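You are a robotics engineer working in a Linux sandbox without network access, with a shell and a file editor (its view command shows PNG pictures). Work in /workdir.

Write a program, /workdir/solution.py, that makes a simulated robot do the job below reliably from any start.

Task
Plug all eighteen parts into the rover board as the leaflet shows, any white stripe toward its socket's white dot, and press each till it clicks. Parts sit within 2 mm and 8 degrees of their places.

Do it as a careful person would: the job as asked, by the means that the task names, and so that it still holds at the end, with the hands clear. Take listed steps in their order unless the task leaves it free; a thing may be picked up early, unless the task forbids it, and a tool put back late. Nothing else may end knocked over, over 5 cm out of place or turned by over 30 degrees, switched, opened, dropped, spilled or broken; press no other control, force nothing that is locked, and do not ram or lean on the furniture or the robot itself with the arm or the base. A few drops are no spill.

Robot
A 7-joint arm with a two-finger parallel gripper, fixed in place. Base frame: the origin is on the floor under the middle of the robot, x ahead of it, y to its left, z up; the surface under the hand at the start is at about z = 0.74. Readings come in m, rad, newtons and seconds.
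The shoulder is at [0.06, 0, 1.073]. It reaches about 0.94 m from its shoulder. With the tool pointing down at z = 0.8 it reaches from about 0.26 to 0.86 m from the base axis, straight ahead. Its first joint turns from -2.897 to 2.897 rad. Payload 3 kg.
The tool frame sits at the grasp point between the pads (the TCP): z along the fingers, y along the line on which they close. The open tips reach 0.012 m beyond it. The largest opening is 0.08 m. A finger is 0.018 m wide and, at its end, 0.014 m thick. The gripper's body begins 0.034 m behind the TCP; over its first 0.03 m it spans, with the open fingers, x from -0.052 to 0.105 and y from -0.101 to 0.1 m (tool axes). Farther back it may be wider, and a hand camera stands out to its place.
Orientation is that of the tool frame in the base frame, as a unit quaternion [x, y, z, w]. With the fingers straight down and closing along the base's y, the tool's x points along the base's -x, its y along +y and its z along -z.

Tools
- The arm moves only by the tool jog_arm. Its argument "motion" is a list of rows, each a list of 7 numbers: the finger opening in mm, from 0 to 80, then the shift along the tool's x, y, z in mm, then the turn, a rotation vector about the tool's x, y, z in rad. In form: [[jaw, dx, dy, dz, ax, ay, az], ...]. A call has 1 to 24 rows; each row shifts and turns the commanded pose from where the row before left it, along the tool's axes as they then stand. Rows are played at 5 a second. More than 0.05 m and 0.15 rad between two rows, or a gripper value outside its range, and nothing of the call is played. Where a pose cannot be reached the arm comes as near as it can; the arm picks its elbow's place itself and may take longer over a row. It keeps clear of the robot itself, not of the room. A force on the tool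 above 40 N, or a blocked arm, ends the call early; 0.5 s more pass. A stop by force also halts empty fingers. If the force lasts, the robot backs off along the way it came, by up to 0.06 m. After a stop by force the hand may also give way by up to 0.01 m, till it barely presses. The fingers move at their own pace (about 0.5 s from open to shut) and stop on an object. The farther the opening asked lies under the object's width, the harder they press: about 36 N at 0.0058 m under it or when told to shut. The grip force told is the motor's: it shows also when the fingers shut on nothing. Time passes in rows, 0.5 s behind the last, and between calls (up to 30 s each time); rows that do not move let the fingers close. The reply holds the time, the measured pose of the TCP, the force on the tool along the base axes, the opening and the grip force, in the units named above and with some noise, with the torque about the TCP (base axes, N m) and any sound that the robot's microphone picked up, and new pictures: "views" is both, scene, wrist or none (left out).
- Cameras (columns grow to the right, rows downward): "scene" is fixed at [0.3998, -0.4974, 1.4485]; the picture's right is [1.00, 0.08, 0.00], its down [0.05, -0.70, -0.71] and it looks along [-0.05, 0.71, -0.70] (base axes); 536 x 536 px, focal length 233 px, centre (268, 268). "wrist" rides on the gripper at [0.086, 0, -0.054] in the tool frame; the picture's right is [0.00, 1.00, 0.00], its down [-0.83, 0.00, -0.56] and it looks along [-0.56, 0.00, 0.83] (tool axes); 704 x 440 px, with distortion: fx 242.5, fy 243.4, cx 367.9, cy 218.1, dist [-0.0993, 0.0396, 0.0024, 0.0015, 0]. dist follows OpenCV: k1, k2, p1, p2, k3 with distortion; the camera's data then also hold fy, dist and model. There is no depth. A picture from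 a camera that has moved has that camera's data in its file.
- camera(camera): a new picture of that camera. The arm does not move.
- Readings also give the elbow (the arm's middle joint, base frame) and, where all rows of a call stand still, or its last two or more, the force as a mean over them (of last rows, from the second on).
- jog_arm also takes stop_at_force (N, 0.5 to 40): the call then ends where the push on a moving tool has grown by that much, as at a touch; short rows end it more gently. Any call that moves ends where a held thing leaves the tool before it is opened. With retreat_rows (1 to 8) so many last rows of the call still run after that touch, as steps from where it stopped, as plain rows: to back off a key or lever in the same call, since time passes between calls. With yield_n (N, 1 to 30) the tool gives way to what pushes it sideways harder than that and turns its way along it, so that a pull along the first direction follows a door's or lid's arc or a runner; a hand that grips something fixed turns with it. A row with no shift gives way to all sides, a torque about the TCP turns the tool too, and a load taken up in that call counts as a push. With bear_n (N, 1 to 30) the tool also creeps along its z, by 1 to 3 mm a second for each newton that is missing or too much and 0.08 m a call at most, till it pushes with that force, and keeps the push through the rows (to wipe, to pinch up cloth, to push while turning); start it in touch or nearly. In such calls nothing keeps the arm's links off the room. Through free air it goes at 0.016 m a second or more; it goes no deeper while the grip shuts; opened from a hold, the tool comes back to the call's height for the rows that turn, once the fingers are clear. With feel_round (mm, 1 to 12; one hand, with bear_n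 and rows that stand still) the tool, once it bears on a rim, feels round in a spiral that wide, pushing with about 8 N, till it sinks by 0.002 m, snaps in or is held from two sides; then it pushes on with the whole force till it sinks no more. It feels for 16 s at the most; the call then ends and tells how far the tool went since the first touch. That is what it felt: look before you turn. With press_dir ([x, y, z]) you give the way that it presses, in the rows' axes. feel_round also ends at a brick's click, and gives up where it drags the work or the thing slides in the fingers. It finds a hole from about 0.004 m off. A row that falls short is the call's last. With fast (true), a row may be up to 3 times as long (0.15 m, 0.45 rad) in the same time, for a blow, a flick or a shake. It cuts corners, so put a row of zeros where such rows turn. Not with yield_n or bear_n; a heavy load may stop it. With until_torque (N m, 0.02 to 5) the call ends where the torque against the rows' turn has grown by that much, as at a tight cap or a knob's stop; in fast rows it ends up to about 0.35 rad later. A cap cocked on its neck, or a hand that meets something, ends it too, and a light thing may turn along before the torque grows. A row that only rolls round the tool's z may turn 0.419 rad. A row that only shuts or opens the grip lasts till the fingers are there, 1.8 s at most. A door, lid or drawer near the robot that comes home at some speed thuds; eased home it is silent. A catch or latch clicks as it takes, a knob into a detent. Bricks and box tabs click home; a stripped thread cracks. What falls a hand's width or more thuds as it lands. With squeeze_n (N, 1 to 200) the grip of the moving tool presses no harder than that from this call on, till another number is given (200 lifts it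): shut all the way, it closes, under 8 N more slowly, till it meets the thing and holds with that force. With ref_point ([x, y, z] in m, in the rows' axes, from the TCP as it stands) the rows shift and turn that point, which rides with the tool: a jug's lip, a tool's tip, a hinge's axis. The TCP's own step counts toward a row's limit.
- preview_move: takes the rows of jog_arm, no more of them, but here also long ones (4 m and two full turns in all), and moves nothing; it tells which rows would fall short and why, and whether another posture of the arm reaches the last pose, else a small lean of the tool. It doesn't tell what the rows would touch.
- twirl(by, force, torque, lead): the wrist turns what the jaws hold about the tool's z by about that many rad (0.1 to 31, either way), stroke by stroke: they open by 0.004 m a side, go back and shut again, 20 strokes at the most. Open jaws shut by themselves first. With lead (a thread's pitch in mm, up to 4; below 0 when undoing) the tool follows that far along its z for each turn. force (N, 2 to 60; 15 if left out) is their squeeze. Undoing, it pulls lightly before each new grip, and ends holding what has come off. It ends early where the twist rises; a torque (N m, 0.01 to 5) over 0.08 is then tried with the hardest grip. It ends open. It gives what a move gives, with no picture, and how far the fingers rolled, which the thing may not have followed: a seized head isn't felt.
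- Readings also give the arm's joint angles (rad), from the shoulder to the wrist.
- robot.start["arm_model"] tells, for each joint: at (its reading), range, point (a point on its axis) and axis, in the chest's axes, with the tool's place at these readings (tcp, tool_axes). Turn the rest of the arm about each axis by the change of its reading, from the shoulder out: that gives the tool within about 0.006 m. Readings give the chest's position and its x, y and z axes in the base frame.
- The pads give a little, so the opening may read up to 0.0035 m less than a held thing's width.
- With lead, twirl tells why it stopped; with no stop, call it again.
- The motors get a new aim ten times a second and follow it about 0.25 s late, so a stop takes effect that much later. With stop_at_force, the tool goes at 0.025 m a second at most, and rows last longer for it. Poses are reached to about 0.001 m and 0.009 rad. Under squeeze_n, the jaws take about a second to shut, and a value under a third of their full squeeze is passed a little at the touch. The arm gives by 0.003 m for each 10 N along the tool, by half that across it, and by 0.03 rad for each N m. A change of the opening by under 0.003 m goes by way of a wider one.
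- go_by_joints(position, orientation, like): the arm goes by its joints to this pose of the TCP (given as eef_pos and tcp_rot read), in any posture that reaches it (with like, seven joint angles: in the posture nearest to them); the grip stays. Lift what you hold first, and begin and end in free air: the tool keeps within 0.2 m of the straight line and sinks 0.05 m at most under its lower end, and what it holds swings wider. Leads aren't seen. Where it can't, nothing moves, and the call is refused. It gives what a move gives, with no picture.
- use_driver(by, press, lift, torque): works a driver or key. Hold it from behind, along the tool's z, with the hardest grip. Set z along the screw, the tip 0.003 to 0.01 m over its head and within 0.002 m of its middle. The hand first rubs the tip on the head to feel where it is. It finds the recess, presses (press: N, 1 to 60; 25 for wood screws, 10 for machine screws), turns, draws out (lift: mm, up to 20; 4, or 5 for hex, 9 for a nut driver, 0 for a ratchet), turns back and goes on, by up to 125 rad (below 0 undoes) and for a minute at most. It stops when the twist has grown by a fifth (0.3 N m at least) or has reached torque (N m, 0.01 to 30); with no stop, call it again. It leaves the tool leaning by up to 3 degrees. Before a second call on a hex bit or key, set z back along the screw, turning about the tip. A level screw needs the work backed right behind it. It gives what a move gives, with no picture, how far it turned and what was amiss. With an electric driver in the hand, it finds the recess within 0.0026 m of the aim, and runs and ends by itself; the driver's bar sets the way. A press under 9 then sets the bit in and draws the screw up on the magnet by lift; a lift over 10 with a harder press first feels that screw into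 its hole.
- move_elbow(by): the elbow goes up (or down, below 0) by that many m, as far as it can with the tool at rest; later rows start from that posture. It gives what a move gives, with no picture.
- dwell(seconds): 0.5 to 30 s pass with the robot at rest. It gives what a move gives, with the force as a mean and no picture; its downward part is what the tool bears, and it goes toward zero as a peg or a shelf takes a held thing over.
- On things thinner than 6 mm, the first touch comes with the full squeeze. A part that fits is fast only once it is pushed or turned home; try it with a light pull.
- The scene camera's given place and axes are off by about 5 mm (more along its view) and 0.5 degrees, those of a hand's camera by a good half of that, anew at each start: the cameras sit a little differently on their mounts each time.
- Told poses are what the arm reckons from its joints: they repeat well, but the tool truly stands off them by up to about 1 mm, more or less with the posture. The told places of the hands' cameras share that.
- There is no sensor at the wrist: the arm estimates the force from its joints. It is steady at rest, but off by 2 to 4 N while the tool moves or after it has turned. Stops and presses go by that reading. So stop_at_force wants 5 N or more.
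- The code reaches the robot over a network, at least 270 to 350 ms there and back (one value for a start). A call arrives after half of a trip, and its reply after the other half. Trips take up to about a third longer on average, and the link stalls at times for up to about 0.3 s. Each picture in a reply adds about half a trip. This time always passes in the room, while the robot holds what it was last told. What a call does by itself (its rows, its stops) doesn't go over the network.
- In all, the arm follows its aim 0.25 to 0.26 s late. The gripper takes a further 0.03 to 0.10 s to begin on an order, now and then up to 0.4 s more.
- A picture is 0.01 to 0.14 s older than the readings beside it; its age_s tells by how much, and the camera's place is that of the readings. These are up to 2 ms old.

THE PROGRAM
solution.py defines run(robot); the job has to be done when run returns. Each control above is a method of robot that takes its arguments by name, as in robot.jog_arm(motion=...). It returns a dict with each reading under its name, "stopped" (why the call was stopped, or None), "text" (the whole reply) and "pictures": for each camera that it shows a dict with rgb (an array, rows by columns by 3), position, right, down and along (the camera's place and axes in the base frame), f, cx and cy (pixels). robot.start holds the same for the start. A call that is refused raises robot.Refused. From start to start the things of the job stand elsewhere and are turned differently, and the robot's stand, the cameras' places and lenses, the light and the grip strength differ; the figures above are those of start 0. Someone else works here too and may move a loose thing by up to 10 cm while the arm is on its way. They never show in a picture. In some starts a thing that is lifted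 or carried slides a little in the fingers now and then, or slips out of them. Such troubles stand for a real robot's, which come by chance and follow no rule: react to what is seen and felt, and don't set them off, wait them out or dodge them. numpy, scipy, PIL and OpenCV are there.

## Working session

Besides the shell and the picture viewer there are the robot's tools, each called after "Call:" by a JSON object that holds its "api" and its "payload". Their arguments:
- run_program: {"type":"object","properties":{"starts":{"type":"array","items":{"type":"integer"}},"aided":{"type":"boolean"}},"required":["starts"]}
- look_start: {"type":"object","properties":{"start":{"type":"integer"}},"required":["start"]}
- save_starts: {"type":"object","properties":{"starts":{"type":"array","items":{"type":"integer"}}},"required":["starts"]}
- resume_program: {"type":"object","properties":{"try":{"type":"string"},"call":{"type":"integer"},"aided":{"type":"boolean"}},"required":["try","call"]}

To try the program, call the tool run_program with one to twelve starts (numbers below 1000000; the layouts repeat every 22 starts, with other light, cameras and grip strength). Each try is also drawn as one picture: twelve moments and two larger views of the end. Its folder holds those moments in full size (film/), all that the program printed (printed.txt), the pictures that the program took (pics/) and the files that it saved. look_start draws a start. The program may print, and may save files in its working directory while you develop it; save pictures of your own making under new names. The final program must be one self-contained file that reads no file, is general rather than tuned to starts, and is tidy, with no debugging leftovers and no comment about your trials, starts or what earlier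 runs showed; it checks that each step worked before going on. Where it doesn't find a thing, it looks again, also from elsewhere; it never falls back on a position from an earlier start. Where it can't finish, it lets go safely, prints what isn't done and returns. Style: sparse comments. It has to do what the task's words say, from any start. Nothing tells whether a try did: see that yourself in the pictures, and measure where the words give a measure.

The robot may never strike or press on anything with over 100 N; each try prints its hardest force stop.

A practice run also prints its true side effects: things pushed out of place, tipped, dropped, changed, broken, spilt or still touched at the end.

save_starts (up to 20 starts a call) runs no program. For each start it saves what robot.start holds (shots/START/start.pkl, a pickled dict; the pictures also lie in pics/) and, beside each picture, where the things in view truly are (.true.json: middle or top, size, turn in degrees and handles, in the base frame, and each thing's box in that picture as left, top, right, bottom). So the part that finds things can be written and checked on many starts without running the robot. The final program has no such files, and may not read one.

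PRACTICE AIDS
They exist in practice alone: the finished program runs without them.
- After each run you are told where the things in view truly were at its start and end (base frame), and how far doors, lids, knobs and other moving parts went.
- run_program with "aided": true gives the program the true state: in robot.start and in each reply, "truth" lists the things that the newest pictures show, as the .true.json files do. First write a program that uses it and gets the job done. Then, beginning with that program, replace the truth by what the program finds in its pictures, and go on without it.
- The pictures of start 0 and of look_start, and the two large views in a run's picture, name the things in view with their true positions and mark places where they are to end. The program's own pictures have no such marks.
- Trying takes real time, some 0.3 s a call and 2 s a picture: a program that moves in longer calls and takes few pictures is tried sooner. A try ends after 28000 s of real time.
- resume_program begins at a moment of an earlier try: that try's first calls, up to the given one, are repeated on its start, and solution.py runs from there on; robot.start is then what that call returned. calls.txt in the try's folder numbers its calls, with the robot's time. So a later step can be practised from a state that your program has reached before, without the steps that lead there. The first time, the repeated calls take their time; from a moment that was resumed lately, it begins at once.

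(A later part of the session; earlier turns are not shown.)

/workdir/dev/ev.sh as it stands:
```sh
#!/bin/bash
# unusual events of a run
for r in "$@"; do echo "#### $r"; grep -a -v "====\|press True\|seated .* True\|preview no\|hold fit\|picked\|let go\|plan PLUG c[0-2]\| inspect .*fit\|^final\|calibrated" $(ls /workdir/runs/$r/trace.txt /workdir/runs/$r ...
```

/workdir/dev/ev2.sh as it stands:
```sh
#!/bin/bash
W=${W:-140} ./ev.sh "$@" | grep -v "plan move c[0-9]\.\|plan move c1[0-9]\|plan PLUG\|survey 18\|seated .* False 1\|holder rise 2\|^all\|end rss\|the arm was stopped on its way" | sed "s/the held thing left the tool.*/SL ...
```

```bash
cd /workdir/dev; ./ev2.sh 029_start{62,42,43,23,24,25,26,27,30,33,35,37} | head -120
```

```text
#### 029_start62
[43 156s r678]    ! row 16: SLIP
[56 195s r730]  plan pinch c17.2 axx slant 91 pick 0 goal 0 lv1 hold 0.33 -> [113. -68.  24.] tilt 91 
[200 507s r924]  DOUBT
[203 519s r969]  inspect [189.  11.  10.] NOTHING 15
[338 817s r1226]  inspect [-21.  -1.  22.] NOTHING 11
[353 860s r1307] survey 12 holder [  -3. -185.    7.] [   5. -294.] [-384. -120.] [ 47.5 107.3] buzzer [ 122. -283.    9.] tilt 178 fit 0.79
[420 1020s r1405]  press False 7.5/0 7.2/1 7.1/2 6.9/5 6.8/8 6.8/9 6.7/9 6.7/11 6.6/12 6.6/11 6.6/13 6.5/14 6.5/16 5.4/8 5.5/5 5.5/3 5.5/3 5
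DRIVE 1: it slipped out
[652 1512s r1792]  plan pinch c15.2 axx slant 36 pick 40 goal 36 lv1 hold 1.00 -> [-238.  -98.   11.] tilt 0 
[770 1783s r1959]  press False 6.6/0 5.8/1 5.0/3 4.9/7 4.9/9 4.9/10 3.8/8 3.6/9 3.6/9 3.1/12 1.2/12 0.8/12 0.1/11 0.1/12 0.1/14 0.1/16 0.1/1
[792 1816s r1981]  press False 7.2/0 6.3/-0 5.3/-0 5.0/2 4.4/4 4.1/9 4.1/9 4.0/11 4.0/13 4.3/16 4.3/16 4.2/17 4.2/19 4.1/21 4.5/8 4.7/4 4.7/
[905 2061s r2144]    ! row 6: SLIP
[913 2079s r2161]  inspect [ 180. -227.   10.] NOTHING 2
[918 2107s r2185]  DOUBT
#### 029_start42
[147 392s r826]  holder rise 10.0
[149 401s r832]  holder rise 10.0
[151 410s r838]  holder rise 10.0
[153 421s r845]  holder rise 8.0
[155 432s r852]  holder rise 10.0
MOTOR 1: it is wedged on the holder
[177 487s r983] survey 15 holder [  -3. -185.    7.] [   5. -294.] [-384. -120.] [ 31.3 121.7] terminal plug [  35. -279.   12.] tilt 90 fit
[486 1223s r1546]  plan move c21.0 axx slant 105 pick 7 goal 15c lv1 hold 0.46 -> [224. -89.   8.] tilt 90 
[514 1305s r1597]  DOUBT
[615 1540s r1786]  plan pinch c13.3 axy slant 23 pick 26c goal 23c lv1 hold 1.00 -> [-265. -212.   11.] tilt 0 
#### 029_start43
[43 153s r688]    ! row 13: SLIP
[54 184s r736]  inspect [-63.  -2.  23.] NOTHING 18
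[59 226s r773]  DOUBT
[62 238s r788]  inspect [-176.   21.    3.] NOTHING 17
[81 322s r937]  plan pinch c18.3 axx slant 51 pick 40 goal 40 lv1 hold 0.51 -> [-259. -218.    2.] tilt 90 
[852 2080s r2187]  press False 6.8/0 6.7/2 6.6/7 6.6/9 6.6/11 6.5/11 6.4/13 6.1/14 6.1/14 5.2/16 5.2/17 5.6/8 5.7/4 5.8/2 xy [0.2 0.2]
#### 029_start23
[63 193s r727]  press False 7.2/0 6.7/0 5.2/2 4.6/4 4.2/5 2.8/5 2.6/6 1.5/7 0.6/8 0.6/8 -1.7/6 -3.5/6 -3.6/3 -3.6/1 xy [ 0.4 -0.5]
[80 220s r743]  press False 7.2/0 6.2/-0 4.3/-0 3.4/-1 1.9/-1 0.6/-1 0.2/1 -0.2/4 -1.0/4 -2.4/5 -2.4/4 -2.1/1 xy [-0.7  0.3]
[107 261s r765]  press False 7.7/0 6.2/-0 4.8/-1 3.3/-0 1.9/0 1.5/2 1.5/4 1.5/8 1.5/10 1.5/10 1.5/11 1.5/13 1.5/15 1.5/17 1.5/17 1.5/19 1.5/
7.5 A: it sits badly in the fingers
[112 269s r772]  PUT AWAY
[746 1672s r1828]  press False 7.7/0 6.5/-0 5.4/2 5.4/4 5.2/8 5.2/7 5.2/10 5.1/12 5.1/14 5.1/13 5.1/15 5.0/18 5.2/8 5.3/4 5.3/2 xy [0.1 1.3]
#### 029_start24
[270 623s r984]  inspect [ 122. -175.   18.] NOTHING 11
[313 728s r1112]  plan pinch c13.0 axy slant 25 pick 26c goal 25c lv1 hold 1.00 -> [-247.  -80.   12.] tilt 0 
#### 029_start25
[36 147s r680]  DOUBT
[143 390s r820]  inspect [185.  18.  10.] NOTHING 15
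[282 702s r1046]    ! row 11: SLIP
[290 721s r1108]  inspect [138.  32.  10.] NOTHING 11
[305 774s r1214] survey 12 holder [  -1. -176.    7.] [   5. -294.] [-384. -120.] [ 40.2 114. ] relay [ -67. -253.    8.] tilt 90 fit 0.86; 
[420 1061s r1414]  holder rise 6.0
[459 1148s r1546] survey 9 holder [   1. -179.    7.] [   5. -294.] [-384. -120.] [ 40.2 114. ] relay [-204. -259.    8.] tilt 90 fit 0.85; 
[798 1957s r2116]  plan move c28.0 axx slant 150 pick 30c goal 60 lv1 hold 0.16 -> [ 194. -164.   15.] tilt 90 levelled
#### 029_start26
[312 770s r1135]    ! row 18: SLIP
[337 841s r1288] survey 12 holder [  -3. -185.    7.] [   5. -294.] [-384. -108.] [ 30.7 132.6] motor driver [-224.  -96.    7.] tilt 90 fit
[342 886s r1329]  plan move c36.2 axx slant 180 pick 2 goal 2 lv1 hold 0.25 -> [ 215. -185.   17.] tilt 178 
[367 945s r1382]  plan move c22.9 axy slant 140 pick 41 goal 50c lv1 hold 0.47 -> [-241. -233.   18.] tilt 90 
[624 1549s r1848]    ! row 19: SLIP
[633 1572s r1879]  inspect [20.  0. 32.] NOTHING 9
[678 1696s r1959]    ! row 19: SLIP
[687 1718s r1979]  inspect [21.  0. 32.] NOTHING 9
#### 029_start27
[233 541s r974]  plan move c20.0 axx slant 90 pick 1 goal 0 lv1 hold 0.71 -> [287. -38.   6.] tilt 90 
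[320 745s r1157]  plan move c21.2 axx slant 90 pick 10 goal 0 lv1 hold 0.56 -> [281. -89.   6.] tilt 90 
[649 1495s r1708]  DOUBT
[653 1511s r1734]  inspect [195.  -3.   9.] NOTHING 4
[669 1556s r1819] survey 5 holder [  -2. -185.    7.] [   5. -294.] [-384. -120.] [ 21.6 150.1] controller [ -46. -252.   14.] tilt 19 fit 0
#### 029_start30
[181 450s r871]  plan pinch c14.2 axx slant 27 pick 26c goal 27c lv1 hold 1.00 -> [-229. -182.   17.] tilt 0 
[255 635s r981]    ! row 20: SLIP
[264 658s r1038]  inspect [-21.  51.  32.] NOTHING 13
[268 688s r1082]  plan pinch c17.9 axx slant 89 pick 26c goal 26c lv1 hold 0.50 -> [116. -29.  28.] tilt 89 
[507 1245s r1479]    ! row 12: SLIP
[516 1269s r1524]  inspect [ 97. -94.  10.] NOTHING 8
[553 1373s r1597]  DOUBT
[557 1391s r1613]  inspect [207.  26.  10.] NOTHING 7
#### 029_start33
[242 591s r1009]  plan pinch c13.4 axy slant 25 pick 26c goal 25c lv1 hold 1.00 -> [-241.  -74.   10.] tilt 0 
[244 610s r1013]  DOUBT
[247 625s r1030]  inspect [-339.  -69.   10.] NOTHING 13
#### 029_start35
[34 130s r682]  plan pinch c19.1 axx slant 90 pick 0 goal 1 lv1 hold 0.26 -> [ 233. -134.   10.] tilt 90 
[55 175s r706]    ! row 1: the force on the tool passed its limit at  [] [ 233.  -133.6   19.3] [-0.3  0.2  2.6] [-1.1  0.6  0.6  2.4 -0.9  
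[124 326s r790]  press False 7.6/0 6.0/1 5.2/3 4.3/5 4.2/7 2.8/8 2.1/7 1.4/8 0.4/8 -0.2/8 -1.5/9 -2.2/9 -2.5/9 -2.5/3 -2.5/1 xy [0.2 0.8]
[148 363s r808]  press False 8.0/0 5.7/0 4.5/0 3.2/0 1.6/1 0.7/0 -0.7/2 -0.8/4 -1.0/6 -1.0/8 -1.2/9 -1.3/11 -1.3/11 -1.3/14 -1.3/15 -1.4/17 
[171 398s r829]  press False 7.5/0 6.1/-1 5.1/-1 2.8/-0 2.0/0 0.6/1 0.3/3 0.1/5 0.0/9 0.0/8 -0.1/10 -1.7/10 -1.7/11 -1.9/12 -2.9/13 -2.9/6 -
[196 436s r851]  press False 7.4/0 6.1/-1 4.8/-2 3.2/-1 1.6/-1 1.3/0 1.1/4 0.9/8 0.9/8 0.9/9 0.8/11 0.8/12 0.8/12 0.7/14 0.7/15 0.5/17 0.9/8
[221 474s r874]  press False 7.8/0 6.2/1 4.9/0 3.4/-1 1.9/1 1.8/3 1.6/5 1.5/8 1.4/10 1.4/11 1.4/13 1.3/15 1.3/17 1.3/17 1.3/18 1.2/20 1.2/22
[245 510s r896]  press False 7.7/0 6.3/0 5.0/0 3.2/1 1.9/1 1.6/3 1.6/7 1.6/8 1.6/8 1.5/10 1.2/12 1.1/14 1.1/15 1.1/15 1.1/17 1.0/19 1.3/9 1.
[270 548s r919]  press False 8.0/0 5.9/0 5.0/-1 3.5/-1 2.2/-1 1.2/-0 0.6/1 0.4/4 0.2/5 -0.5/6 -0.9/8 -1.6/7 -1.8/8 -1.8/11 -1.8/13 -1.8/14 -
10 A: it does not go in
[274 553s r922]  PUT AWAY
[360 747s r1085]  DOUBT
[364 763s r1111]  inspect [   1. -183.   18.] NOTHING 15
[597 1265s r1519]  plan move c21.0 axx slant 75 pick 15c goal 15c lv0 hold 0.63 -> [185.   1.   8.] tilt 90 
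[685 1479s r1685]  plan move c20.3 axx slant 95 pick 5c goal 5c lv1 hold 0.46 -> [-151. -185.   15.] tilt 90 
[1003 2206s r2192]  DOUBT
#### 029_start37
[30 91s r623] survey 17 holder [  -3. -185.    7.] [   5. -294.] [-384. -120.] [ 28.9 111.4] terminal plug [ -99. -258.    7.] tilt 93 fit 0
[248 600s r982]  DOUBT
[258 638s r1020]    ! row 2: touch [] [-100.2 -267.5   19.3] [-1.7 -2.5 -0.2] [ 2.4  1.  -0.6  2.4  0.9 -0.3  0.5]
MOTOR 4: something is in the way
[262 646s r1023]  GO BY JOINTS [1.986, 0.576, -0.442, 2.061, 1.906, -0.476, -0.913]
[393 948s r1290]  plan pinch c19.4 axx slant 91 pick 0 goal 1 lv1 hold 0.67 -> [ 233. -155.   15.] tilt 90 
[474 1135s r1423]  press False 7.3/0 6.8/-1 6.6/3 6.5/5 6.4/5 6.4/9 6.4/9 6.3/9 6.2/12 5.8/13 5.8/13 5.8/15 5.8/18 5.9/9 6.0/5 6.5/2 xy [ 0.
[514 1223s r1570] survey 8 holder [  -3. -185.    7.] [   5. -294.] [-384. -120.] [ 28.9 111.4] regulator [ 103. -161.   19.] tilt 10 fit 0.
[648 1539s r1777]  press False 7.4/0 6.3/2 5.4/4 5.3/6 5.2/8 5.2/9 5.1/11 5.1/14 5.1/14 5.0/16 5.0/17 5.3/6 5.3/3 5.4/2 xy [-0.1  0.5]
[755 1768s r1943]    ! row 12: SLIP
[763 1786s r1967]  inspect [ -75. -137.   10.] NOTHING 1
[779 1839s r2037] survey 2 holder [  -3. -185.    7.] [   5. -294.] [-384. -120.] [ 28.9 111.4] regulator [ 103. -161.   19.] tilt 10 fit 0.
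```

```bash
cd /workdir && ls && ls dev dev/src 2>/dev/null | head -100 && wc -l src/*.py dev/src/*.py 2>/dev/null
```

```text
dev
pics
runs
shots
solution.py
src
start0
dev:
a_tmp.py
build.py
cal.pkl
cal0.pkl
calib0.py
calib1.py
cam.py
crops.py
ed.py
ev.sh
ev2.sh
fitboard.py
fitparts.py
fitparts2.py
fk.py
load.py
mont.py
plan.sh
ref.pkl
t_bench.py
t_board.py
t_buz.py
t_buz2.py
t_buz3.py
t_cal.py
t_drop.py
t_drop2.py
t_far.py
t_hold.py
t_hold2.py
t_hull.py
t_ins.py
t_ins2.py
t_mem.py
t_mosaic.py
t_plan.py
t_plan2.py
t_r2.py
t_rank.py
t_rec.py
t_ref.py
t_rough.py
t_show.py
t_survey.py
t_tilt.py
t_view.py
t_x.py
trace.py
v.py
x_collect.py
x_depth.py
x_edge.py
x_fill.py
x_go.py
x_insert.py
x_probe.py
x_wedge.py
xlib.py
   79 src/00_head.py
   83 src/10_shape.py
   89 src/20_models.py
  158 src/30_fit.py
  198 src/35_recognise.py
  124 src/40_arm.py
   94 src/50_board.py
  240 src/60_bench.py
  247 src/70_plan.py
  520 src/80_job.py
 1832 total
```

```bash
cd /workdir && cat src/80_job.py
```

```text
# ---------------------------------------------------------------- the job

class Trouble(Exception):
    """A step did not work out."""


def at_height(T, z):
    return shifted(T, (z - T[2, 3]) * EZ)


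def way_out(T):
    """The steepest direction in which the open fingers can leave what is between them."""
    return unit(EZ - T[2, 1] * T[:3, 1])


class Job:
    def __init__(self, robot):
        self.arm, self.rng = Arm(robot), np.random.default_rng(0)
        self.bench = self.part = self.held = None

    # ------------------------------------------------------------ getting about

    def load(self, held=None):
        held = self.held if held is None else held
        return None if held is None else apply(held, corners(-self.part.kind.size / 2, self.part.kind.size / 2))

    def route(self, space, start, goal, width, load=None):
        """Stops on a free way: up, across, if need be by the middle of the bench, and down.

        The hand goes by way of upright from one strong lean to another, which keeps the wrist from winding up.
        """
        tips = np.r_[corners((-9, -width / 2 - 14, 0), (9, width / 2 + 14, TIP)), np.zeros((0, 3)) if load is None else load]
        z = max(max(T[2, 3], TABLE + 44 - (tips @ T[2, :3]).min()) for T in (start, goal))
        leans = angle(np.array([start[:3, 2], goal[:3, 2]]), -EZ).max() > 22 * DEG and norm(untwist(inv(start) @ goal) / (60, 60, 60, 0.4, 0.4, 0.4)) > 1
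        options = (0, 0), (12, 0), (28, 0), (10, 0.4), (50, 0), (10, 1), (80, 0), (40, 0.4), (40, 1), (120, 1)
        for gap, (lift, detour) in itertools.product((min(25, space.wall_gap(np.array([start, goal])).min() - 4), -9), options):
            hub = self.bench.spot((0.3 * self.bench.flat(start[:3, 3] + goal[:3, 3])[0], -160), z + lift)
            ends = [at_height(T, z + lift) for T in (start, goal)]
            turns = [shifted(T, detour * (hub - T[:3, 3])) for T in ends]
            stops = [ends[0], turns[0], *(map(upright, turns) if leans else ()), turns[1], ends[1]]
            way = np.array([T for a, b in zip(stops, stops[1:]) for T in [a] + between(a, b, 12, 0.08)])
            if lift >= 40 and detour:
                way = way[norm(way[:, :3, 3] - way[0, :3, 3]) > 15]
            if (space.wall_gap(way).min(initial=99) > gap and strain(way).max(initial=0) < max(1, strain(np.array(ends)).max() + 0.1)
                    and space.room(way, width, load).min(initial=9) > 5):
                return stops + [goal]
        return None

    def travel(self, goal, jaw=None, look=False):
        arm = self.arm
        stops = self.route(Space(self.bench), arm.aim, goal, arm.opening if jaw is None else max(jaw, arm.opening), self.load())
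        if stops is None:
            raise Trouble("no free way")
        stops = [b for a, b in zip([arm.aim] + stops, stops) if norm(untwist(inv(a) @ b) * (1, 1, 1, 50, 50, 50)) > 0.5] or [goal]
        if not arm.move(*stops, jaw=jaw, look=look):
            raise Trouble("the arm was stopped on its way")
        arm.settle()
        return arm.picture

    def lower(self, goal, up, heights=(2.5, 1, 0), force=13):
        """Come down on a goal gently."""
        arm = self.arm
        for attempt in range(2):
            if arm.play(between(arm.aim, shifted(goal, 4.5 * up), 5) + [shifted(goal, 4.5 * up)], stop_at_force=force):
                break
        else:
            raise Trouble("something is in the way")
        if not all(arm.creep(shifted(goal, height * up), stop_at_force=force) for height in heights):
            raise Trouble("something is in the way")

    def rise(self, height, look=False):
        arm = self.arm
        arm.move(shifted(arm.aim, 8 * way_out(arm.T)), shifted(arm.T, height * way_out(arm.T)), step=10, look=look)

    # ------------------------------------------------------------ looking

    def find_board(self):
        arm = self.arm
        for bearing in (None, 0.9, 0.3, -0.3, -0.9, 1.5, -1.5):
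            if bearing is not None:
                arm.move(pose(pointing_down(bearing, 0.2), rot(EZ * bearing) @ (480, 0, 1060) + 60 * EX), look=True)
            board, share = board_outline(arm.picture)
            if share > 0.25:
                arm.move(looking_at(apply(board, (0, -20, 0)), np.arctan2(board[1, 1], board[0, 1]), 260, 110), look=True)
                board, contrast = snap_to_dots(arm.picture, board_outline(arm.picture)[0])
                if contrast > 0.25:
                    return board
        raise Trouble("the board was not found")

    def calibrate(self):
        """Find the board, and learn from it how the camera sits. Returns the pictures taken."""
        arm, board, sightings = self.arm, self.find_board(), []
        self.bench, pictures = Bench(board), [arm.picture]
        heading, space = np.arctan2(board[1, 1], board[0, 1]), Space(self.bench)
        for turn, height, back, pitch in ((-1.4, 160, 60, 0), (-0.7, 200, 20, -0.35), (0, 150, 70, 0), (0, 130, 140, 0.35),
                                          (0.9, 200, 80, 0), (1.6, 160, 60, 0), (2.4, 180, 40, 0)):
            goal = looking_at(apply(board, (0, -25, 0)), heading + turn, height, back, pitch)
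            if strain(goal) < 0.9 and space.room(goal[None], 80)[0] > 6 and arm.can_follow([goal]):
                picture = self.travel(goal, look=True)
                T = snap_to_dots(picture, board)[0] if len(sightings) < 3 else board
                T, information = locate_board(picture, T, (3, 3, 3, 0.01, 0.01, 0.01), (2.5, 1.0))
                sightings.append((picture, inv(picture.T) @ T, information))
                board = calibrate(arm.lens, sightings, board)
                pictures.append(picture)
        fits = [(q, *locate_board(q, board, (1, 1, 1, 0.004, 0.004, 0.004))) for q in pictures[1:]]
        self.bench = Bench(calibrate(arm.lens, [(q, inv(q.T) @ T, information) for q, T, information in fits], board))
        plans = [plan_view(q, self.bench.plane(TABLE), (-300, -90), (300, 60), 4.0) for q in pictures]
        table = np.median(np.concatenate([rgb[valid & (greenness(rgb) == 0)] for rgb, valid, _ in plans]), 0)
        arm.lens.gain = (table.mean() / table).astype(np.float32)
        return pictures

    def survey(self, pictures=(), height=190.0, turn=0.0):
        """Look over the whole bench."""
        bench, pictures = self.bench, list(pictures)
        heading, space = np.arctan2(bench.board[1, 1], bench.board[0, 1]) + turn, Space(bench)
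        for row, y in enumerate((-60, -170, -280)):
            for x in np.linspace(310, -250, 5)[::-1 if row % 2 else 1]:
                for back, pitch in ((0, 0), (50, 0), (90, 0.2), (140, 0.4)):
                    goal = looking_at(bench.spot((x, y), TABLE + 7), heading, height, back, pitch)
                    if strain(goal) < 0.7 and space.room(goal[None], 80)[0] > 10 and space.wall_gap(goal[None])[0] > 15:
                        with contextlib.suppress(Trouble):
                            pictures.append(self.travel(goal, 80, True))
                        break
        if len(pictures) < 6:
            raise Trouble("the bench can't be looked over")
        if bench.leaflet is None:
            bench.find_edges(pictures)
        bench.find_holder(pictures)
        bench.update(pictures)
        bench.disturbed = False

    def views(self, spot, count, stances=((100, 75, 0), (115, 40, 0), (125, 120, 0), (110, 150, 0.35), (170, 170, 0.35))):
        """Close pictures of a spot from different sides."""
        arm, space, pictures = self.arm, Space(self.bench), []
        goals = np.array([looking_at(spot, heading, *stance) for stance in stances for heading in np.arange(24) * 15 * DEG + self.rng.random()])
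        goals = goals[(strain(goals) < 0.75) & (space.room(goals, 70) > 8)]
        eyes = (goals @ CAMERA)[:, :3, 3]
        sight = np.linspace(0.15, 0.7, 12)[:, None, None] * (eyes - spot) + spot
        hidden = space.over(apply(space.frame, sight).transpose(1, 2, 0), 0).min(1) < 0
        cost = (norm(eyes - spot) / 60 + 14 * strain(goals) + 3 * hidden + 0.3 * abs(wrist_turn(goals)[1] - 0.8)
                + 6 * ramp(space.wall_gap(goals), 30, 8))
        for _ in range(3 * count):
            if len(pictures) == count or np.all(cost > 99):
                break
            k = np.argmin(cost + 0.3 * abs(wrist_turn(goals)[1] - wrist_turn(arm.T)[1]))
            cost[k] = 100
            with contextlib.suppress(Trouble):
                pictures.append(self.travel(goals[k], 70, True))
                cost += 6 * ramp(angle(eyes - spot, eyes[k] - spot), 0.75, 0.1)
        if not pictures:
            raise Trouble("there is no view of it")
        return pictures

    def inspect(self, spot):
        """Look closely at a spot; the part that lies there, if any."""
        bench, pictures = self.bench, self.views(spot, 3)
        if bench.is_on_holder(spot, 30):
            bench.fit_holder(pictures, bench.holder)
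        bench.update(pictures, spot, 65)
        part = min(bench.loose, key=lambda p: norm(p.at - spot), default=None)
        if part is None or norm(part.at - spot) > 24 or not any(q in pictures for q in part.pictures):
            bench.update(pictures, spot, 140)
            return None
        if part.kind is KINDS["buzzer"] and part.tilt < 45 * DEG:
            # its row of pins shows only from low down
            pins = apply(part.T, (0, 0, -6))
            with contextlib.suppress(Trouble):
                crops = [Crop(q, pins, 9, 0.3) for q in self.views(pins, 3, ((42, 115, 0.45), (55, 140, 0.45), (70, 160, 0.4)))]
                part.T = min((part.T, part.T @ QUARTER_TURN), key=lambda T: misfit(part.kind.shape, T, crops))
        return part

    def seek(self, kind):
        """A loose part of that kind, freshly seen from close by."""
        bench, surveys = self.bench, 0
        for _ in range(12):
            needed = collections.Counter(KINDS[s.kind] for s in SOCKETS if s not in bench.seated)
            known = collections.Counter(p.kind for p in bench.loose)
            parts = [p for p in bench.loose if p.kind is kind]
            doubtful = [p for p in bench.loose if known[p.kind] > needed[p.kind] and self.rng.random() < 0.5]
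            if (parts or doubtful) and not bench.disturbed:
                old = min(parts or doubtful, key=lambda p: len(p.failed_grips) + p.tilt / 2 - 3 * bench.is_on_board(p.at)
                          + norm(p.at - self.arm.T[:3, 3]) / 400)
                part = self.inspect(old.at)
                if part and part.kind is kind:
                    part.failed_grips = old.failed_grips
                    return part
            elif surveys < 3:
                self.survey(height=(175, 140, 160)[surveys], turn=(0.0, 0.9, -0.7)[surveys])
                surveys += 1
            else:
                break
        return None

    # ------------------------------------------------------------ handling

    def hover(self, part, T):
        """Backed off from a grip till the finger tips are over the part."""
        lowest = (corners((-9, -25, 0), (9, 25, TIP)) @ T[2, :3]).min() + T[2, 3]
        top = apply(part.T, part.kind.shape.points)[:, 2].max()
        return shifted(T, max(top + 14 - lowest, 20) * way_out(T))

    def choose(self, part, socket, aside):
        space = Space(self.bench, part)
        for _ in range(4):
            refused = []
            for move in plan_moves(space, part, socket, self.rng, aside):
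                pick, drop = move.start @ move.grip.G, move.goal @ move.grip.G
                over_pick, over_drop = self.hover(part, pick), shifted(drop, 24 * EZ)
                there = self.route(space, self.arm.aim, over_pick, 70)
                across = there and self.route(space, over_pick, over_drop, move.grip.width)
                if across and self.arm.can_follow(there + [pick] + across + [drop]):
                    return move
                refused.append(pick)
            part.failed_grips += 2 * refused[:1] or [np.zeros((4, 4))]
            if not refused:
                break
        raise Trouble("no way to grip it")

    def pick(self, part, move, doubt):
        arm, kind, grip = self.arm, part.kind, move.grip
        picture = self.travel(self.hover(part, move.start @ grip.G), look=True, jaw=grip.width + 2 * grip.gap)
        seen = polish(kind, part.pictures[-3:] + [picture], part.T, (0.38,))
        if doubt and Part(kind, seen, [Evidence(picture, part.at)]).fit < SURE - 0.1:
            return False
        seen = settled(seen)
        start, part.T = seen @ inv(part.T) @ move.start, seen
        goal = start @ grip.G
        part.failed_grips.append(goal)
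        self.lower(goal, way_out(goal))
        if norm(arm.T[:3, 3] - goal[:3, 3]) > 0.5:
            arm.creep(goal)
        self.part, held = part, inv(arm.T) @ start
        self.bench.loose.remove(part)
        held[1, 3], held[:3, :3] = 0, grip.G[:3, :3].T
        arm.wait(2, jaw=0, squeeze_n=4)
        arm.wait(3, squeeze_n=200)
        if arm.opening < 2.5 or type(grip) is Grips and not -3.5 < arm.opening - grip.width < 2.5:
            raise Trouble("the fingers did not close on it properly")
        # pinched by its edges, a part may still turn its narrow side to the jaws
        self.held, self.width = held, arm.opening if type(grip) is Grips else min(arm.opening, kind.size[1])
        if self.bench.is_on_holder(part.at):
            self.work_loose()
        self.rise(norm(self.hover(part, goal)[:3, 3] - arm.T[:3, 3]) + 4)
        self.check_hold()
        return True

    def work_loose(self):
        """Lift the part a little. If it is wedged on a pocket and the holder comes along, twist it free."""
        arm, bench, start, middle = self.arm, self.bench, self.arm.aim, self.part.at
        away = unit(min(((middle - apply(bench.holder, at)) * (1, 1, 0) for at, _ in POCKETS), key=norm))
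        pivot = pose(p=middle - 7 * away)
        for swing in (0, 15, 20, 25, 25):
            start = shifted(start, 0.12 * swing * away)
            twisted = [shifted(pivot @ pose(rot(EZ * side * swing * DEG)) @ inv(pivot) @ start, 0.7 * EZ) for side in (0, 1, -1, 1, -1, 0) if swing]
            arm.move(*twisted, shifted(start, 9 * way_out(start)), step=5, look=True)
            self.check_hold()
            if bench.holder_rise(arm.picture, middle) < 3:
                return
            bench.disturbed = True
        arm.move(shifted(start, EZ), step=3, stop_at_force=13)
        self.let_go()
        raise Trouble("it is wedged on the holder")

    def check_hold(self):
        if self.arm.opening < self.width - 2.5:
            raise Trouble("it slipped out")

    def measure_hold(self, proof=0.9):
        """From the newest picture, how the part sits in the fingers now. One view tells little of a turn, so that needs proof."""
        arm, kind, picture = self.arm, self.part.kind, self.arm.picture
        self.check_hold()
        prior = arm.T @ self.held
        view = Evidence(picture, prior[:3, 3])
        slides = np.array([(0, 0, z, 0, a, 0) for z in np.arange(-4, 12.1, 0.5) for a in np.arange(-30, 31, 3) * DEG])
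        tries = np.array([arm.T @ pose(rot(s[3:]) @ self.held[:3, :3], self.held[:3, 3] + s[:3]) for s in slides])
        best = tries[np.argmax((1, 12, 0) @ view.rough_scores(kind, tries[:, :3, :3], tries[:, :3, 3], 0.5))]
        crops = [Crop(picture, best[:3, 3], kind.shape.radius + 6, step) for step in (0.6, 0.35)]

        def fitted(T, centre, play, axes):
            for crop in crops:
                T, _ = refine([(kind.shape, crop)], T, centre, (0.1, 0.2, 1, 0.003, play, 0.003), axes=self.held[:3, :3].T @ axes)
            return misfit(kind.shape, T, crops[1:]), T

        # small errors lie mostly across the fingers, slides along them
        across, along = rot(EY * 67 * DEG), np.eye(3)
        slid, turned = pose(prior[:3, :3], best[:3, 3]), fitted(best, best, 0.03, along)
        fits = [(*fitted(shifted(prior, step * arm.T[:3, :3] @ across[:, 2]), prior, 0.003, across), 1) for step in (0, -1.2, 1.2)]
        if norm(slid[:3, 3] - prior[:3, 3]) > 2.7:
            fits.append((*fitted(slid, slid, 0.003, along), 0.97))
        if norm(rotvec(inv(prior) @ turned[1])) > 5 * DEG:
            fits.append((*turned, proof))
        self.held = inv(arm.T) @ min(fits, key=lambda f: f[0] / f[2])[1]

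    def let_go(self):
        """Open the fingers round the part and back off; it counts as loose."""
        arm, part = self.arm, self.part
        if self.held is not None:
            part.T = arm.T @ self.held
        self.part = self.held = None
        arm.wait(2, jaw=max(arm.opening, 0.7 * part.kind.size[1]) + 5.4)
        self.rise(norm(self.hover(part, arm.T)[:3, 3] - arm.T[:3, 3]) + 6, look=True)
        self.bench.loose.append(part)

    def set_down(self, goal, measure=True):
        arm, points = self.arm, self.part.kind.shape.points
        ground = apply(goal, points)[:, 2].min()
        self.travel(shifted(goal @ inv(self.held), 24 * EZ), look=True)
        planned = goal @ inv(self.held)
        if measure:
            self.measure_hold(0.95)
        T = goal @ inv(self.held)
        if Space(self.bench).body_room(T[None])[0] < -1 or not measure:
            T = planned
        T = shifted(T, (ground - apply(T @ self.held, points)[:, 2].min()) * EZ)
        self.lower(shifted(T, 4.5 * EZ), EZ, ())
        arm.creep(shifted(T, 4.5 * EZ), 3, stop_at_force=13)
        free = arm.force
        for height in (2.5, 1.2, 0.3, -0.5, -1.2, -2.0, -3.0):
            if not arm.creep(shifted(T, height * EZ), 3, stop_at_force=13) or arm.force[2] - free[2] > 3.5 or arm.T[2, 3] - T[2, 3] > height + 1.6:
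                break
        self.relieve(free)
        self.part.failed_grips = []
        self.let_go()

    def relieve(self, free):
        """Take the load off the hand, so that it doesn't spring when it opens."""
        arm = self.arm
        for _ in range(6):
            force = arm.force - free
            if force[2] > 2.5:
                arm.play([shifted(arm.aim, force * (0.2, 0.2, 0.28))] * 3)

    def press(self, goal):
        """Push the part home in small steps, giving way sideways. True if it clicked at the right depth."""
        arm, clicked, lowest = self.arm, False, -2.2
        for height in (10, 8.5, 7.3):
            if not arm.creep(shifted(goal, height * EZ), 3) or arm.force[2] > 15:
                return False
        free, force = arm.force, np.zeros(3)
        for _ in range(30):
            sideways = (0.3 * (goal[:3, 3] - arm.T[:3, 3]) + 0.1 * force) * (1, 1, 0)
            arm.play([shifted(arm.aim, sideways - (0.6 if clicked else 1.4 if force[2] < 7 else 0.8) * EZ)] * 3)
            self.check_hold()
            force, before, height = arm.force - free, height, arm.T[2, 3] - goal[2, 3]
            if not clicked and ("snap" in arm.reading["text"] or "click" in arm.reading["text"]):
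                # the click comes a little short of home
                clicked, lowest = True, (before + height) / 2 - 1.1
            if force[2] > (13 if clicked else 21 if 1 < height < 4.7 else 16) or height < lowest:
                break
        self.relieve(free)
        return clicked and height < 3.5

    def plug(self, socket, seat):
        arm, bench, kind = self.arm, self.bench, self.part.kind
        for attempt, offset in enumerate(((0, 0), (2, 0), (-2, 0), (0, 2), (0, -2), (4, 0), (-4, 0))):
            if kind is KINDS["buzzer"] and attempt in (1, 2) and self.turn_buzzer(seat):
                offset = (0, 0)
            picture = self.travel(shifted(seat @ inv(self.held), 18 * EZ), look=True)
            self.measure_hold(0.98 if attempt else 0.9)
            for part in [Part(kind, arm.T @ self.held), *bench.seated.values(), *bench.loose]:
                if norm(part.at - seat[:3, 3]) < 150:
                    picture.hide(part.T, corners(-part.kind.size / 2 - 1, part.kind.size / 2 + 1))
            board, _ = locate_board(picture, bench.board, (0.6, 0.6, 0.3, 0.002, 0.002, 0.003), farthest=150)
            goal = seat @ inv(self.held)
            across = unit(goal[:3, 1] * (1, 1, 0))
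            shift = (apply(board, socket.at) - apply(bench.board, socket.at)) * (1, 1, 0) + offset[0] * np.cross(across, -EZ) + offset[1] * across
            goal = shifted(goal, shift)
            space = Space(bench)
            if min(space.body_room(goal[None])[0], space.finger_room(goal[None], self.width)[0]) < -2.5:
                raise Trouble("it sits badly in the fingers")
            arm.move(shifted(goal, 12 * EZ), step=5)
            if self.press(goal):
                return self.let_go()
            self.rise(12 + goal[2, 3] - arm.T[2, 3])
        raise Trouble("it does not go in")

    def turn_buzzer(self, seat):
        """Take the buzzer's pins to run the other way, if the hand can turn to suit."""
        for turn in (QUARTER_TURN, inv(QUARTER_TURN)):
            goal = seat @ inv(self.held @ turn)
            space = Space(self.bench)
            if (angle(goal[:3, 2], -EZ) < 20 * DEG and strain(goal) < 0.9
                    and min(space.body_room(goal[None])[0], space.finger_room(goal[None], self.width, 2.6)[0]) > -1):
                self.held = self.held @ turn
                return True
        return False

    def is_seated(self, socket, pictures):
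        kind, seat = KINDS[socket.kind], self.bench.seat(socket)
        T = polish(kind, pictures, seat, (0.5, 0.38), (0.5, 0.5, 0.7, 0.04, 0.04, 0.04))
        views = [Evidence(q, seat[:3, 3]) for q in pictures]
        fit, reversed_fit = (Part(kind, T @ turn, views).fit for turn in (np.eye(4), HALF_TURN))
        # a thin part shows little of a roll about its length
        error = untwist(inv(seat) @ T) * (1, 1, 1, min(1, kind.size[1] / 8), 1, 1)
        return fit > SURE - 0.1 and (fit > reversed_fit or not kind.striped) and norm(error[:3]) < 2.4 and norm(error[3:]) < 8 * DEG

    # ------------------------------------------------------------ after trouble

    def get_clear(self):
        """Up into free air, and into an easy posture if the arm is at the end of a joint."""
        arm, bench = self.arm, self.bench
        self.rise(max(TABLE + 70 - arm.T[2, 3], 8))
        if arm.is_twisted or not arm.can_follow([at_height(arm.aim, TABLE + 110), at_height(upright(arm.aim), TABLE + 110)]):
            spot = bench.spot(np.clip(bench.flat(arm.T[:3, 3]), (-180, -200), (250, -90)), TABLE + 170)
            arm.move(at_height(arm.aim, TABLE + 130), pose(arm.aim[:3, :3], spot))
            arm.go_by_joints(pose(pointing_down(attitude(arm.T)[1] + 0.5 * (0.8 - wrist_turn(arm.T)[1])), spot))

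    def put_away(self):
        """Set the held part down on a free place: squarely if the hand can, else as it hangs."""
        arm, space, part = self.arm, Space(self.bench), Part(self.part.kind, self.arm.T @ self.held)
        places = [T for _, T in sorted(itertools.islice(resting_places(space, part, self.rng), 600), key=lambda place: place[0])]
        hanging, points = (upright(arm.T) @ self.held)[:3, :3], part.kind.shape.points
        places += [shifted(pose(hanging, T[:3, 3]), ((points @ T[2, :3]).min() - (points @ hanging[2]).min() + 1) * EZ) for T in places]
        for T in places:
            tool = (T @ inv(self.held))[None]
            if (min(space.body_room(tool)[0], space.finger_room(tool, self.width, 2.6)[0]) > -1 and tool[0, 2, 2] < -0.7
                    and strain(tool[0]) < 0.5 and self.rng.random() < 0.5):
                return self.set_down(T, False)
        raise Trouble("there is no place to put it")

    def recover(self):
        arm, bench = self.arm, self.bench
        for _ in range(4):
            with contextlib.suppress(Trouble, arm.robot.Refused):
                arm.aim = arm.T
                arm.wait()
                if self.held is not None and arm.opening < self.width - 2.5:
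                    T = arm.T @ self.held
                    self.part.T, self.held = at_height(T, (BOARD_TOP if bench.is_on_board(T[:3, 3]) else TABLE) + 10), None
                if self.part and self.held is None:
                    self.let_go()
                self.get_clear()
                if self.part:
                    self.put_away()
                return
        raise RuntimeError("the arm can't get free")

    # ------------------------------------------------------------ the whole

    def in_the_way(self, part, socket):
        """Another loose part that has to go first: one by the socket, or one that hems the part in."""
        bench, others = self.bench, [p for p in self.bench.loose if p is not part and len(p.failed_grips) < 3]
        blocking = [p for p in others if bench.is_on_board(p.at) and norm(p.at - bench.seat(socket)[:3, 3]) < 50]
        blocking += [p for p in others if len(part.failed_grips) > 1 and norm(p.at - part.at) < 45]
        seen = self.inspect(blocking[0].at) if blocking else None
        if seen:
            seen.failed_grips = blocking[0].failed_grips
        return seen

    def fill(self, socket):
        bench, kind, doubted = self.bench, KINDS[socket.kind], None
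        for _ in range(14):
            try:
                part = self.seek(kind)
                if part is None:
                    return
                other = self.in_the_way(part, socket)
                part = other or part
                if part not in bench.loose:
                    continue
                move = self.choose(part, next(s for s in [socket] + SOCKETS if KINDS[s.kind] is part.kind), other is not None)
                if not self.pick(part, move, doubted is None or norm(doubted - part.at) > 2):
                    doubted = part.at
                elif not move.final:
                    self.set_down(move.goal, type(move.grip) is Grips)
                else:
                    self.plug(socket, move.goal)
                    if self.is_seated(socket, [self.arm.picture]) or self.is_seated(socket, self.views(part.at, 3)):
                        bench.loose.remove(part)
                        bench.seated[socket] = Part(kind, bench.seat(socket))
                        return
                    raise Trouble("it is not seated")
            except (Trouble, self.arm.robot.Refused) as trouble:
                print(f"{socket.label}: {trouble}")
                self.recover()

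    def check_board(self):
        """Look over the board; what isn't seated after all counts as loose again."""
        bench = self.bench
        pictures = [q for x in (-85, 0, 85) for q in self.views(apply(bench.board, (x, 0, 12)), 2, ((130, 60, 0), (150, 100, 0)))]
        for socket, part in list(bench.seated.items()):
            seen = nearest(pictures, part.at, 3)
            if not (seen and self.is_seated(socket, seen) or self.is_seated(socket, self.views(part.at, 3))):
                print(f"{socket.label}: not seated after all")
                bench.loose.append(bench.seated.pop(socket))

    def work(self):
        self.survey(self.calibrate())
        for _ in range(3):
            for socket in sorted(SOCKETS, key=lambda s: (s.step, KINDS[s.kind].striped)):
                if socket not in self.bench.seated:
                    self.fill(socket)
            try:
                self.check_board()
            except Trouble:
                self.recover()
            if len(self.bench.seated) == len(SOCKETS):
                break
        board = self.bench.board
        self.travel(looking_at(board[:3, 3], np.arctan2(board[1, 1], board[0, 1]), 190, 110), 80, True)

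    def withdraw(self):
        """Leave what is still held on whatever is under it, and take the hand away."""
        arm = self.arm
        arm.aim = arm.T
        if self.part:
            arm.play(between(arm.aim, at_height(arm.aim, TABLE + TIP), 4), stop_at_force=10)
            self.let_go()
        arm.move(at_height(arm.aim, max(arm.T[2, 3], TABLE + 170)), jaw=80)


def run(robot):
    job = Job(robot)
    try:
        job.work()
    except Exception as error:
        print("stopped:", error)
    job.withdraw()
    missing = [s.label for s in SOCKETS if not job.bench or s not in job.bench.seated]
    print("not done: " + ", ".join(missing) if missing else "all eighteen parts are plugged in")
```

```bash
cd /workdir && cat src/00_head.py src/40_arm.py; ls runs | tail -5; ls runs/029* | head -30
```

```text
"""Plug the eighteen parts into the rover board. Lengths are in mm, poses are 4 x 4 matrices."""
import collections
import contextlib
import functools
import itertools

import cv2
import numpy as np
from scipy import ndimage
from scipy.optimize import least_squares
from scipy.spatial import ConvexHull
from scipy.spatial.transform import Rotation

cv2.setNumThreads(1)
EX, EY, EZ = np.eye(3)
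DEG = np.pi / 180


# ---------------------------------------------------------------- geometry

def rot(vector):
    return cv2.Rodrigues(np.asarray(vector, float))[0]


def rotvec(R):
    return Rotation.from_matrix(R[:3, :3]).as_rotvec()


def pose(R=np.eye(3), p=(0, 0, 0)):
    T = np.eye(4)
    T[:3, :3], T[:3, 3] = R, p
    return T


def inv(T):
    return pose(T[:3, :3].T, -T[:3, 3] @ T[:3, :3])


def apply(T, points):
    return np.asarray(points) @ T[:3, :3].T + T[:3, 3]


def shifted(T, by):
    return pose(T[:3, :3], T[:3, 3] + by)


def twist(x):
    return pose(rot(x[3:]), x[:3])


def untwist(T):
    return np.r_[T[:3, 3], rotvec(T)]


def norm(v):
    return np.linalg.norm(v, axis=-1)


def unit(v):
    return v / np.maximum(norm(v), 1e-9)[..., None]


def angle(a, b):
    return np.arccos(np.clip(np.sum(unit(a) * unit(b), -1), -1, 1))


def ramp(x, zero, one):
    return np.clip((x - zero) / (one - zero), 0, 1)


def facing(direction):
    """Axes whose z is the given direction."""
    z = unit(np.asarray(direction, float))
    x = unit(np.cross(z, EZ if abs(z[2]) < 0.999 else EY))
    return np.c_[x, np.cross(z, x), z]


def blur(image, sigma):
    return cv2.GaussianBlur(image, (0, 0), sigma).reshape(image.shape)
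# ---------------------------------------------------------------- the arm

SHOULDER = np.array([60.0, 0.0, 1073.0])


def pointing_down(heading, pitch=0.0):
    """Tool axes with the camera looking toward `heading`; a positive pitch lowers the camera."""
    return rot(EZ * heading) @ np.diag([-1.0, 1, -1]) @ rot(-EY * pitch)


def wrist_turn(T):
    """The bearing of the wrist, and the tool's heading from it as the last joint sees it."""
    x, z = T[..., :3, 0], T[..., :3, 2]
    level = x + x[..., 2:] / (1.000001 - z[..., 2:]) * (z - EZ)
    wrist = T[..., :3, 3] - 207 * z - SHOULDER
    bearing = np.arctan2(wrist[..., 1], wrist[..., 0])
    return bearing, (np.arctan2(-level[..., 1], -level[..., 0]) - bearing + 0.75 * np.pi) % (2 * np.pi) - 0.75 * np.pi


def attitude(T):
    """The tool's lean, as a rotation vector, and its heading."""
    return unit(np.cross(-EZ, T[:3, 2])) * angle(-EZ, T[:3, 2]), sum(wrist_turn(T))


def strain(T):
    """0 for tool poses that the arm takes with ease, 1 and more for those that it can't."""
    z = T[..., :3, 2]
    d = T[..., :3, 3] - 207 * z - SHOULDER
    along = np.sum(d * z, -1)
    d = d - 88 * unit(d - along[..., None] * z)
    stretch, (bearing, turn) = np.clip(norm(d), 100, 900), wrist_turn(T)
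    forearm = np.arcsin(d[..., 2] / stretch) - np.arccos(np.minimum((47600 + stretch ** 2) / (785.6 * stretch), 1)) - 0.21
    outward = z[..., 0] * np.cos(bearing) + z[..., 1] * np.sin(bearing)
    bend, sideways = forearm - np.arctan2(z[..., 2], outward), z[..., 1] * np.cos(bearing) - z[..., 0] * np.sin(bearing)
    last = np.maximum(abs(turn - 0.785), abs(turn - 0.785 + 0.55 * np.arctan2(sideways, np.maximum(bend, 0) + 0.25)))
    return np.max([(stretch - 690) / 22, (300 - stretch) / 50, (last - 2.35) / 0.38, (0.15 - bend - 0.3 * abs(sideways)) / 0.65, 0 * turn], 0)


def upright(T):
    return pose(pointing_down(attitude(T)[1]), T[:3, 3])


def between(A, B, step=45.0, turn=0.13):
    """Poses from A (left out) to B, turning the way that the last joint allows."""
    (lean0, heading0), (lean1, heading1) = attitude(A), attitude(B)
    swing = np.hypot(1.1 * norm(lean1 - lean0), heading1 - heading0)
    count = int(max(1, np.ceil(norm(B[:3, 3] - A[:3, 3]) / step), np.ceil(swing / turn)))
    return [pose(rot(lean0 + f * (lean1 - lean0)) @ pointing_down(heading0 + f * (heading1 - heading0)),
                 A[:3, 3] + f * (B[:3, 3] - A[:3, 3])) for f in np.arange(1, count + 1) / count]


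def looking_at(spot, heading, height, back, pitch=0.0):
    """The tool pose that puts the camera that far above and behind a spot."""
    R = pointing_down(heading, pitch)
    eye = spot + height * EZ - back * np.array([np.cos(heading), np.sin(heading), 0])
    return pose(R, eye - R @ CAMERA[:3, 3])


class Arm:
    def __init__(self, robot):
        self.robot, self.lens, self.picture = robot, Lens(), None
        self.note(robot.start)
        self.jaw, self.aim = min(self.opening, 80.0), self.T

    def note(self, reading):
        self.reading = reading
        self.T = pose(Rotation.from_quat(reading["tcp_rot"]).as_matrix(), np.array(reading["eef_pos"]) * 1000)
        self.opening = reading["width"] * 1000
        self.force = np.array(reading.get("mean force", reading["ft_force"]))
        if "wrist" in reading["pictures"]:
            self.picture = Picture(reading, self.lens)

    def play(self, poses, jaw=None, look=False, **options):
        """Aim at the poses, one a row. False if the arm was stopped or fell short."""
        self.jaw = self.jaw if jaw is None else float(np.clip(jaw, 0, 80))
        while poses:
            now, poses = poses[:24], poses[24:]
            rows = [[self.jaw, *map(float, untwist(inv(a) @ b))] for a, b in zip([self.aim] + now, now)]
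            self.note(self.robot.jog_arm(motion=rows, views="wrist" if look and not poses else "none", **options))
            failed = self.reading["stopped"] or "out of reach" in self.reading["text"]
            self.aim = self.T if failed or "bear_n" in options or "yield_n" in options else now[-1]
            if failed:
                return False
        return True

    def move(self, *stops, step=45.0, **options):
        poses = []
        for stop in stops:
            poses += between(poses[-1] if poses else self.aim, stop, step) + [stop]
        return self.play(poses + [stops[-1]], **options)

    def wait(self, rows=3, **options):
        return self.play([self.aim] * rows, **options)

    def creep(self, goal, rows=2, **options):
        """Shift the aim by what the tool lacks to the goal, since it sticks a little."""
        lack = goal[:3, 3] - self.T[:3, 3]
        return self.play([pose(goal[:3, :3], self.aim[:3, 3] + lack * (0.7, 0.7, 0.9))] * rows, **options)

    def settle(self):
        """Rows add up small errors; at rest in free air, the tool shows where the aim really is."""
        self.aim = self.aim @ twist(0.7 * untwist(inv(self.aim) @ self.T))

    @property
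    def is_twisted(self):
        return abs(self.reading["joint angles"][4]) > 2.2 or self.reading["joint angles"][5] < -0.3

    def go_by_joints(self, T):
        bearing, turn = wrist_turn(T)
        self.note(self.robot.go_by_joints(position=list(T[:3, 3] / 1000), orientation=list(Rotation.from_matrix(T[:3, :3]).as_quat()),
                                          like=[float(bearing), 0.4, 0.0, 1.9, 0.0, 0.7, float(-turn)]))
        self.aim = self.T

    def can_follow(self, stops):
        poses = [self.aim]
        for stop in stops:
            poses += between(poses[-1], stop, 400, 1.0)
        for count in (len(poses), len(poses) // 2):
            try:
                rows = [[self.jaw, *map(float, untwist(inv(a) @ b))] for a, b in zip(poses, poses[1:count])]
                return "every row is in reach" in self.robot.preview_move(motion=rows[:24])["text"]
            except self.robot.Refused:
                continue
        return True
029_start35
029_start37
029_start42
029_start43
029_start62
runs/029_start23:
calls.txt
film
film.png
log
ov
pics
printed.txt
solution.py
trace.txt

runs/029_start24:
calls.txt
film
film.png
log
ov
pics
printed.txt
solution.py
trace.txt

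runs/029_start25:
calls.txt
film
film.png
log
ov
pics
printed.txt
```

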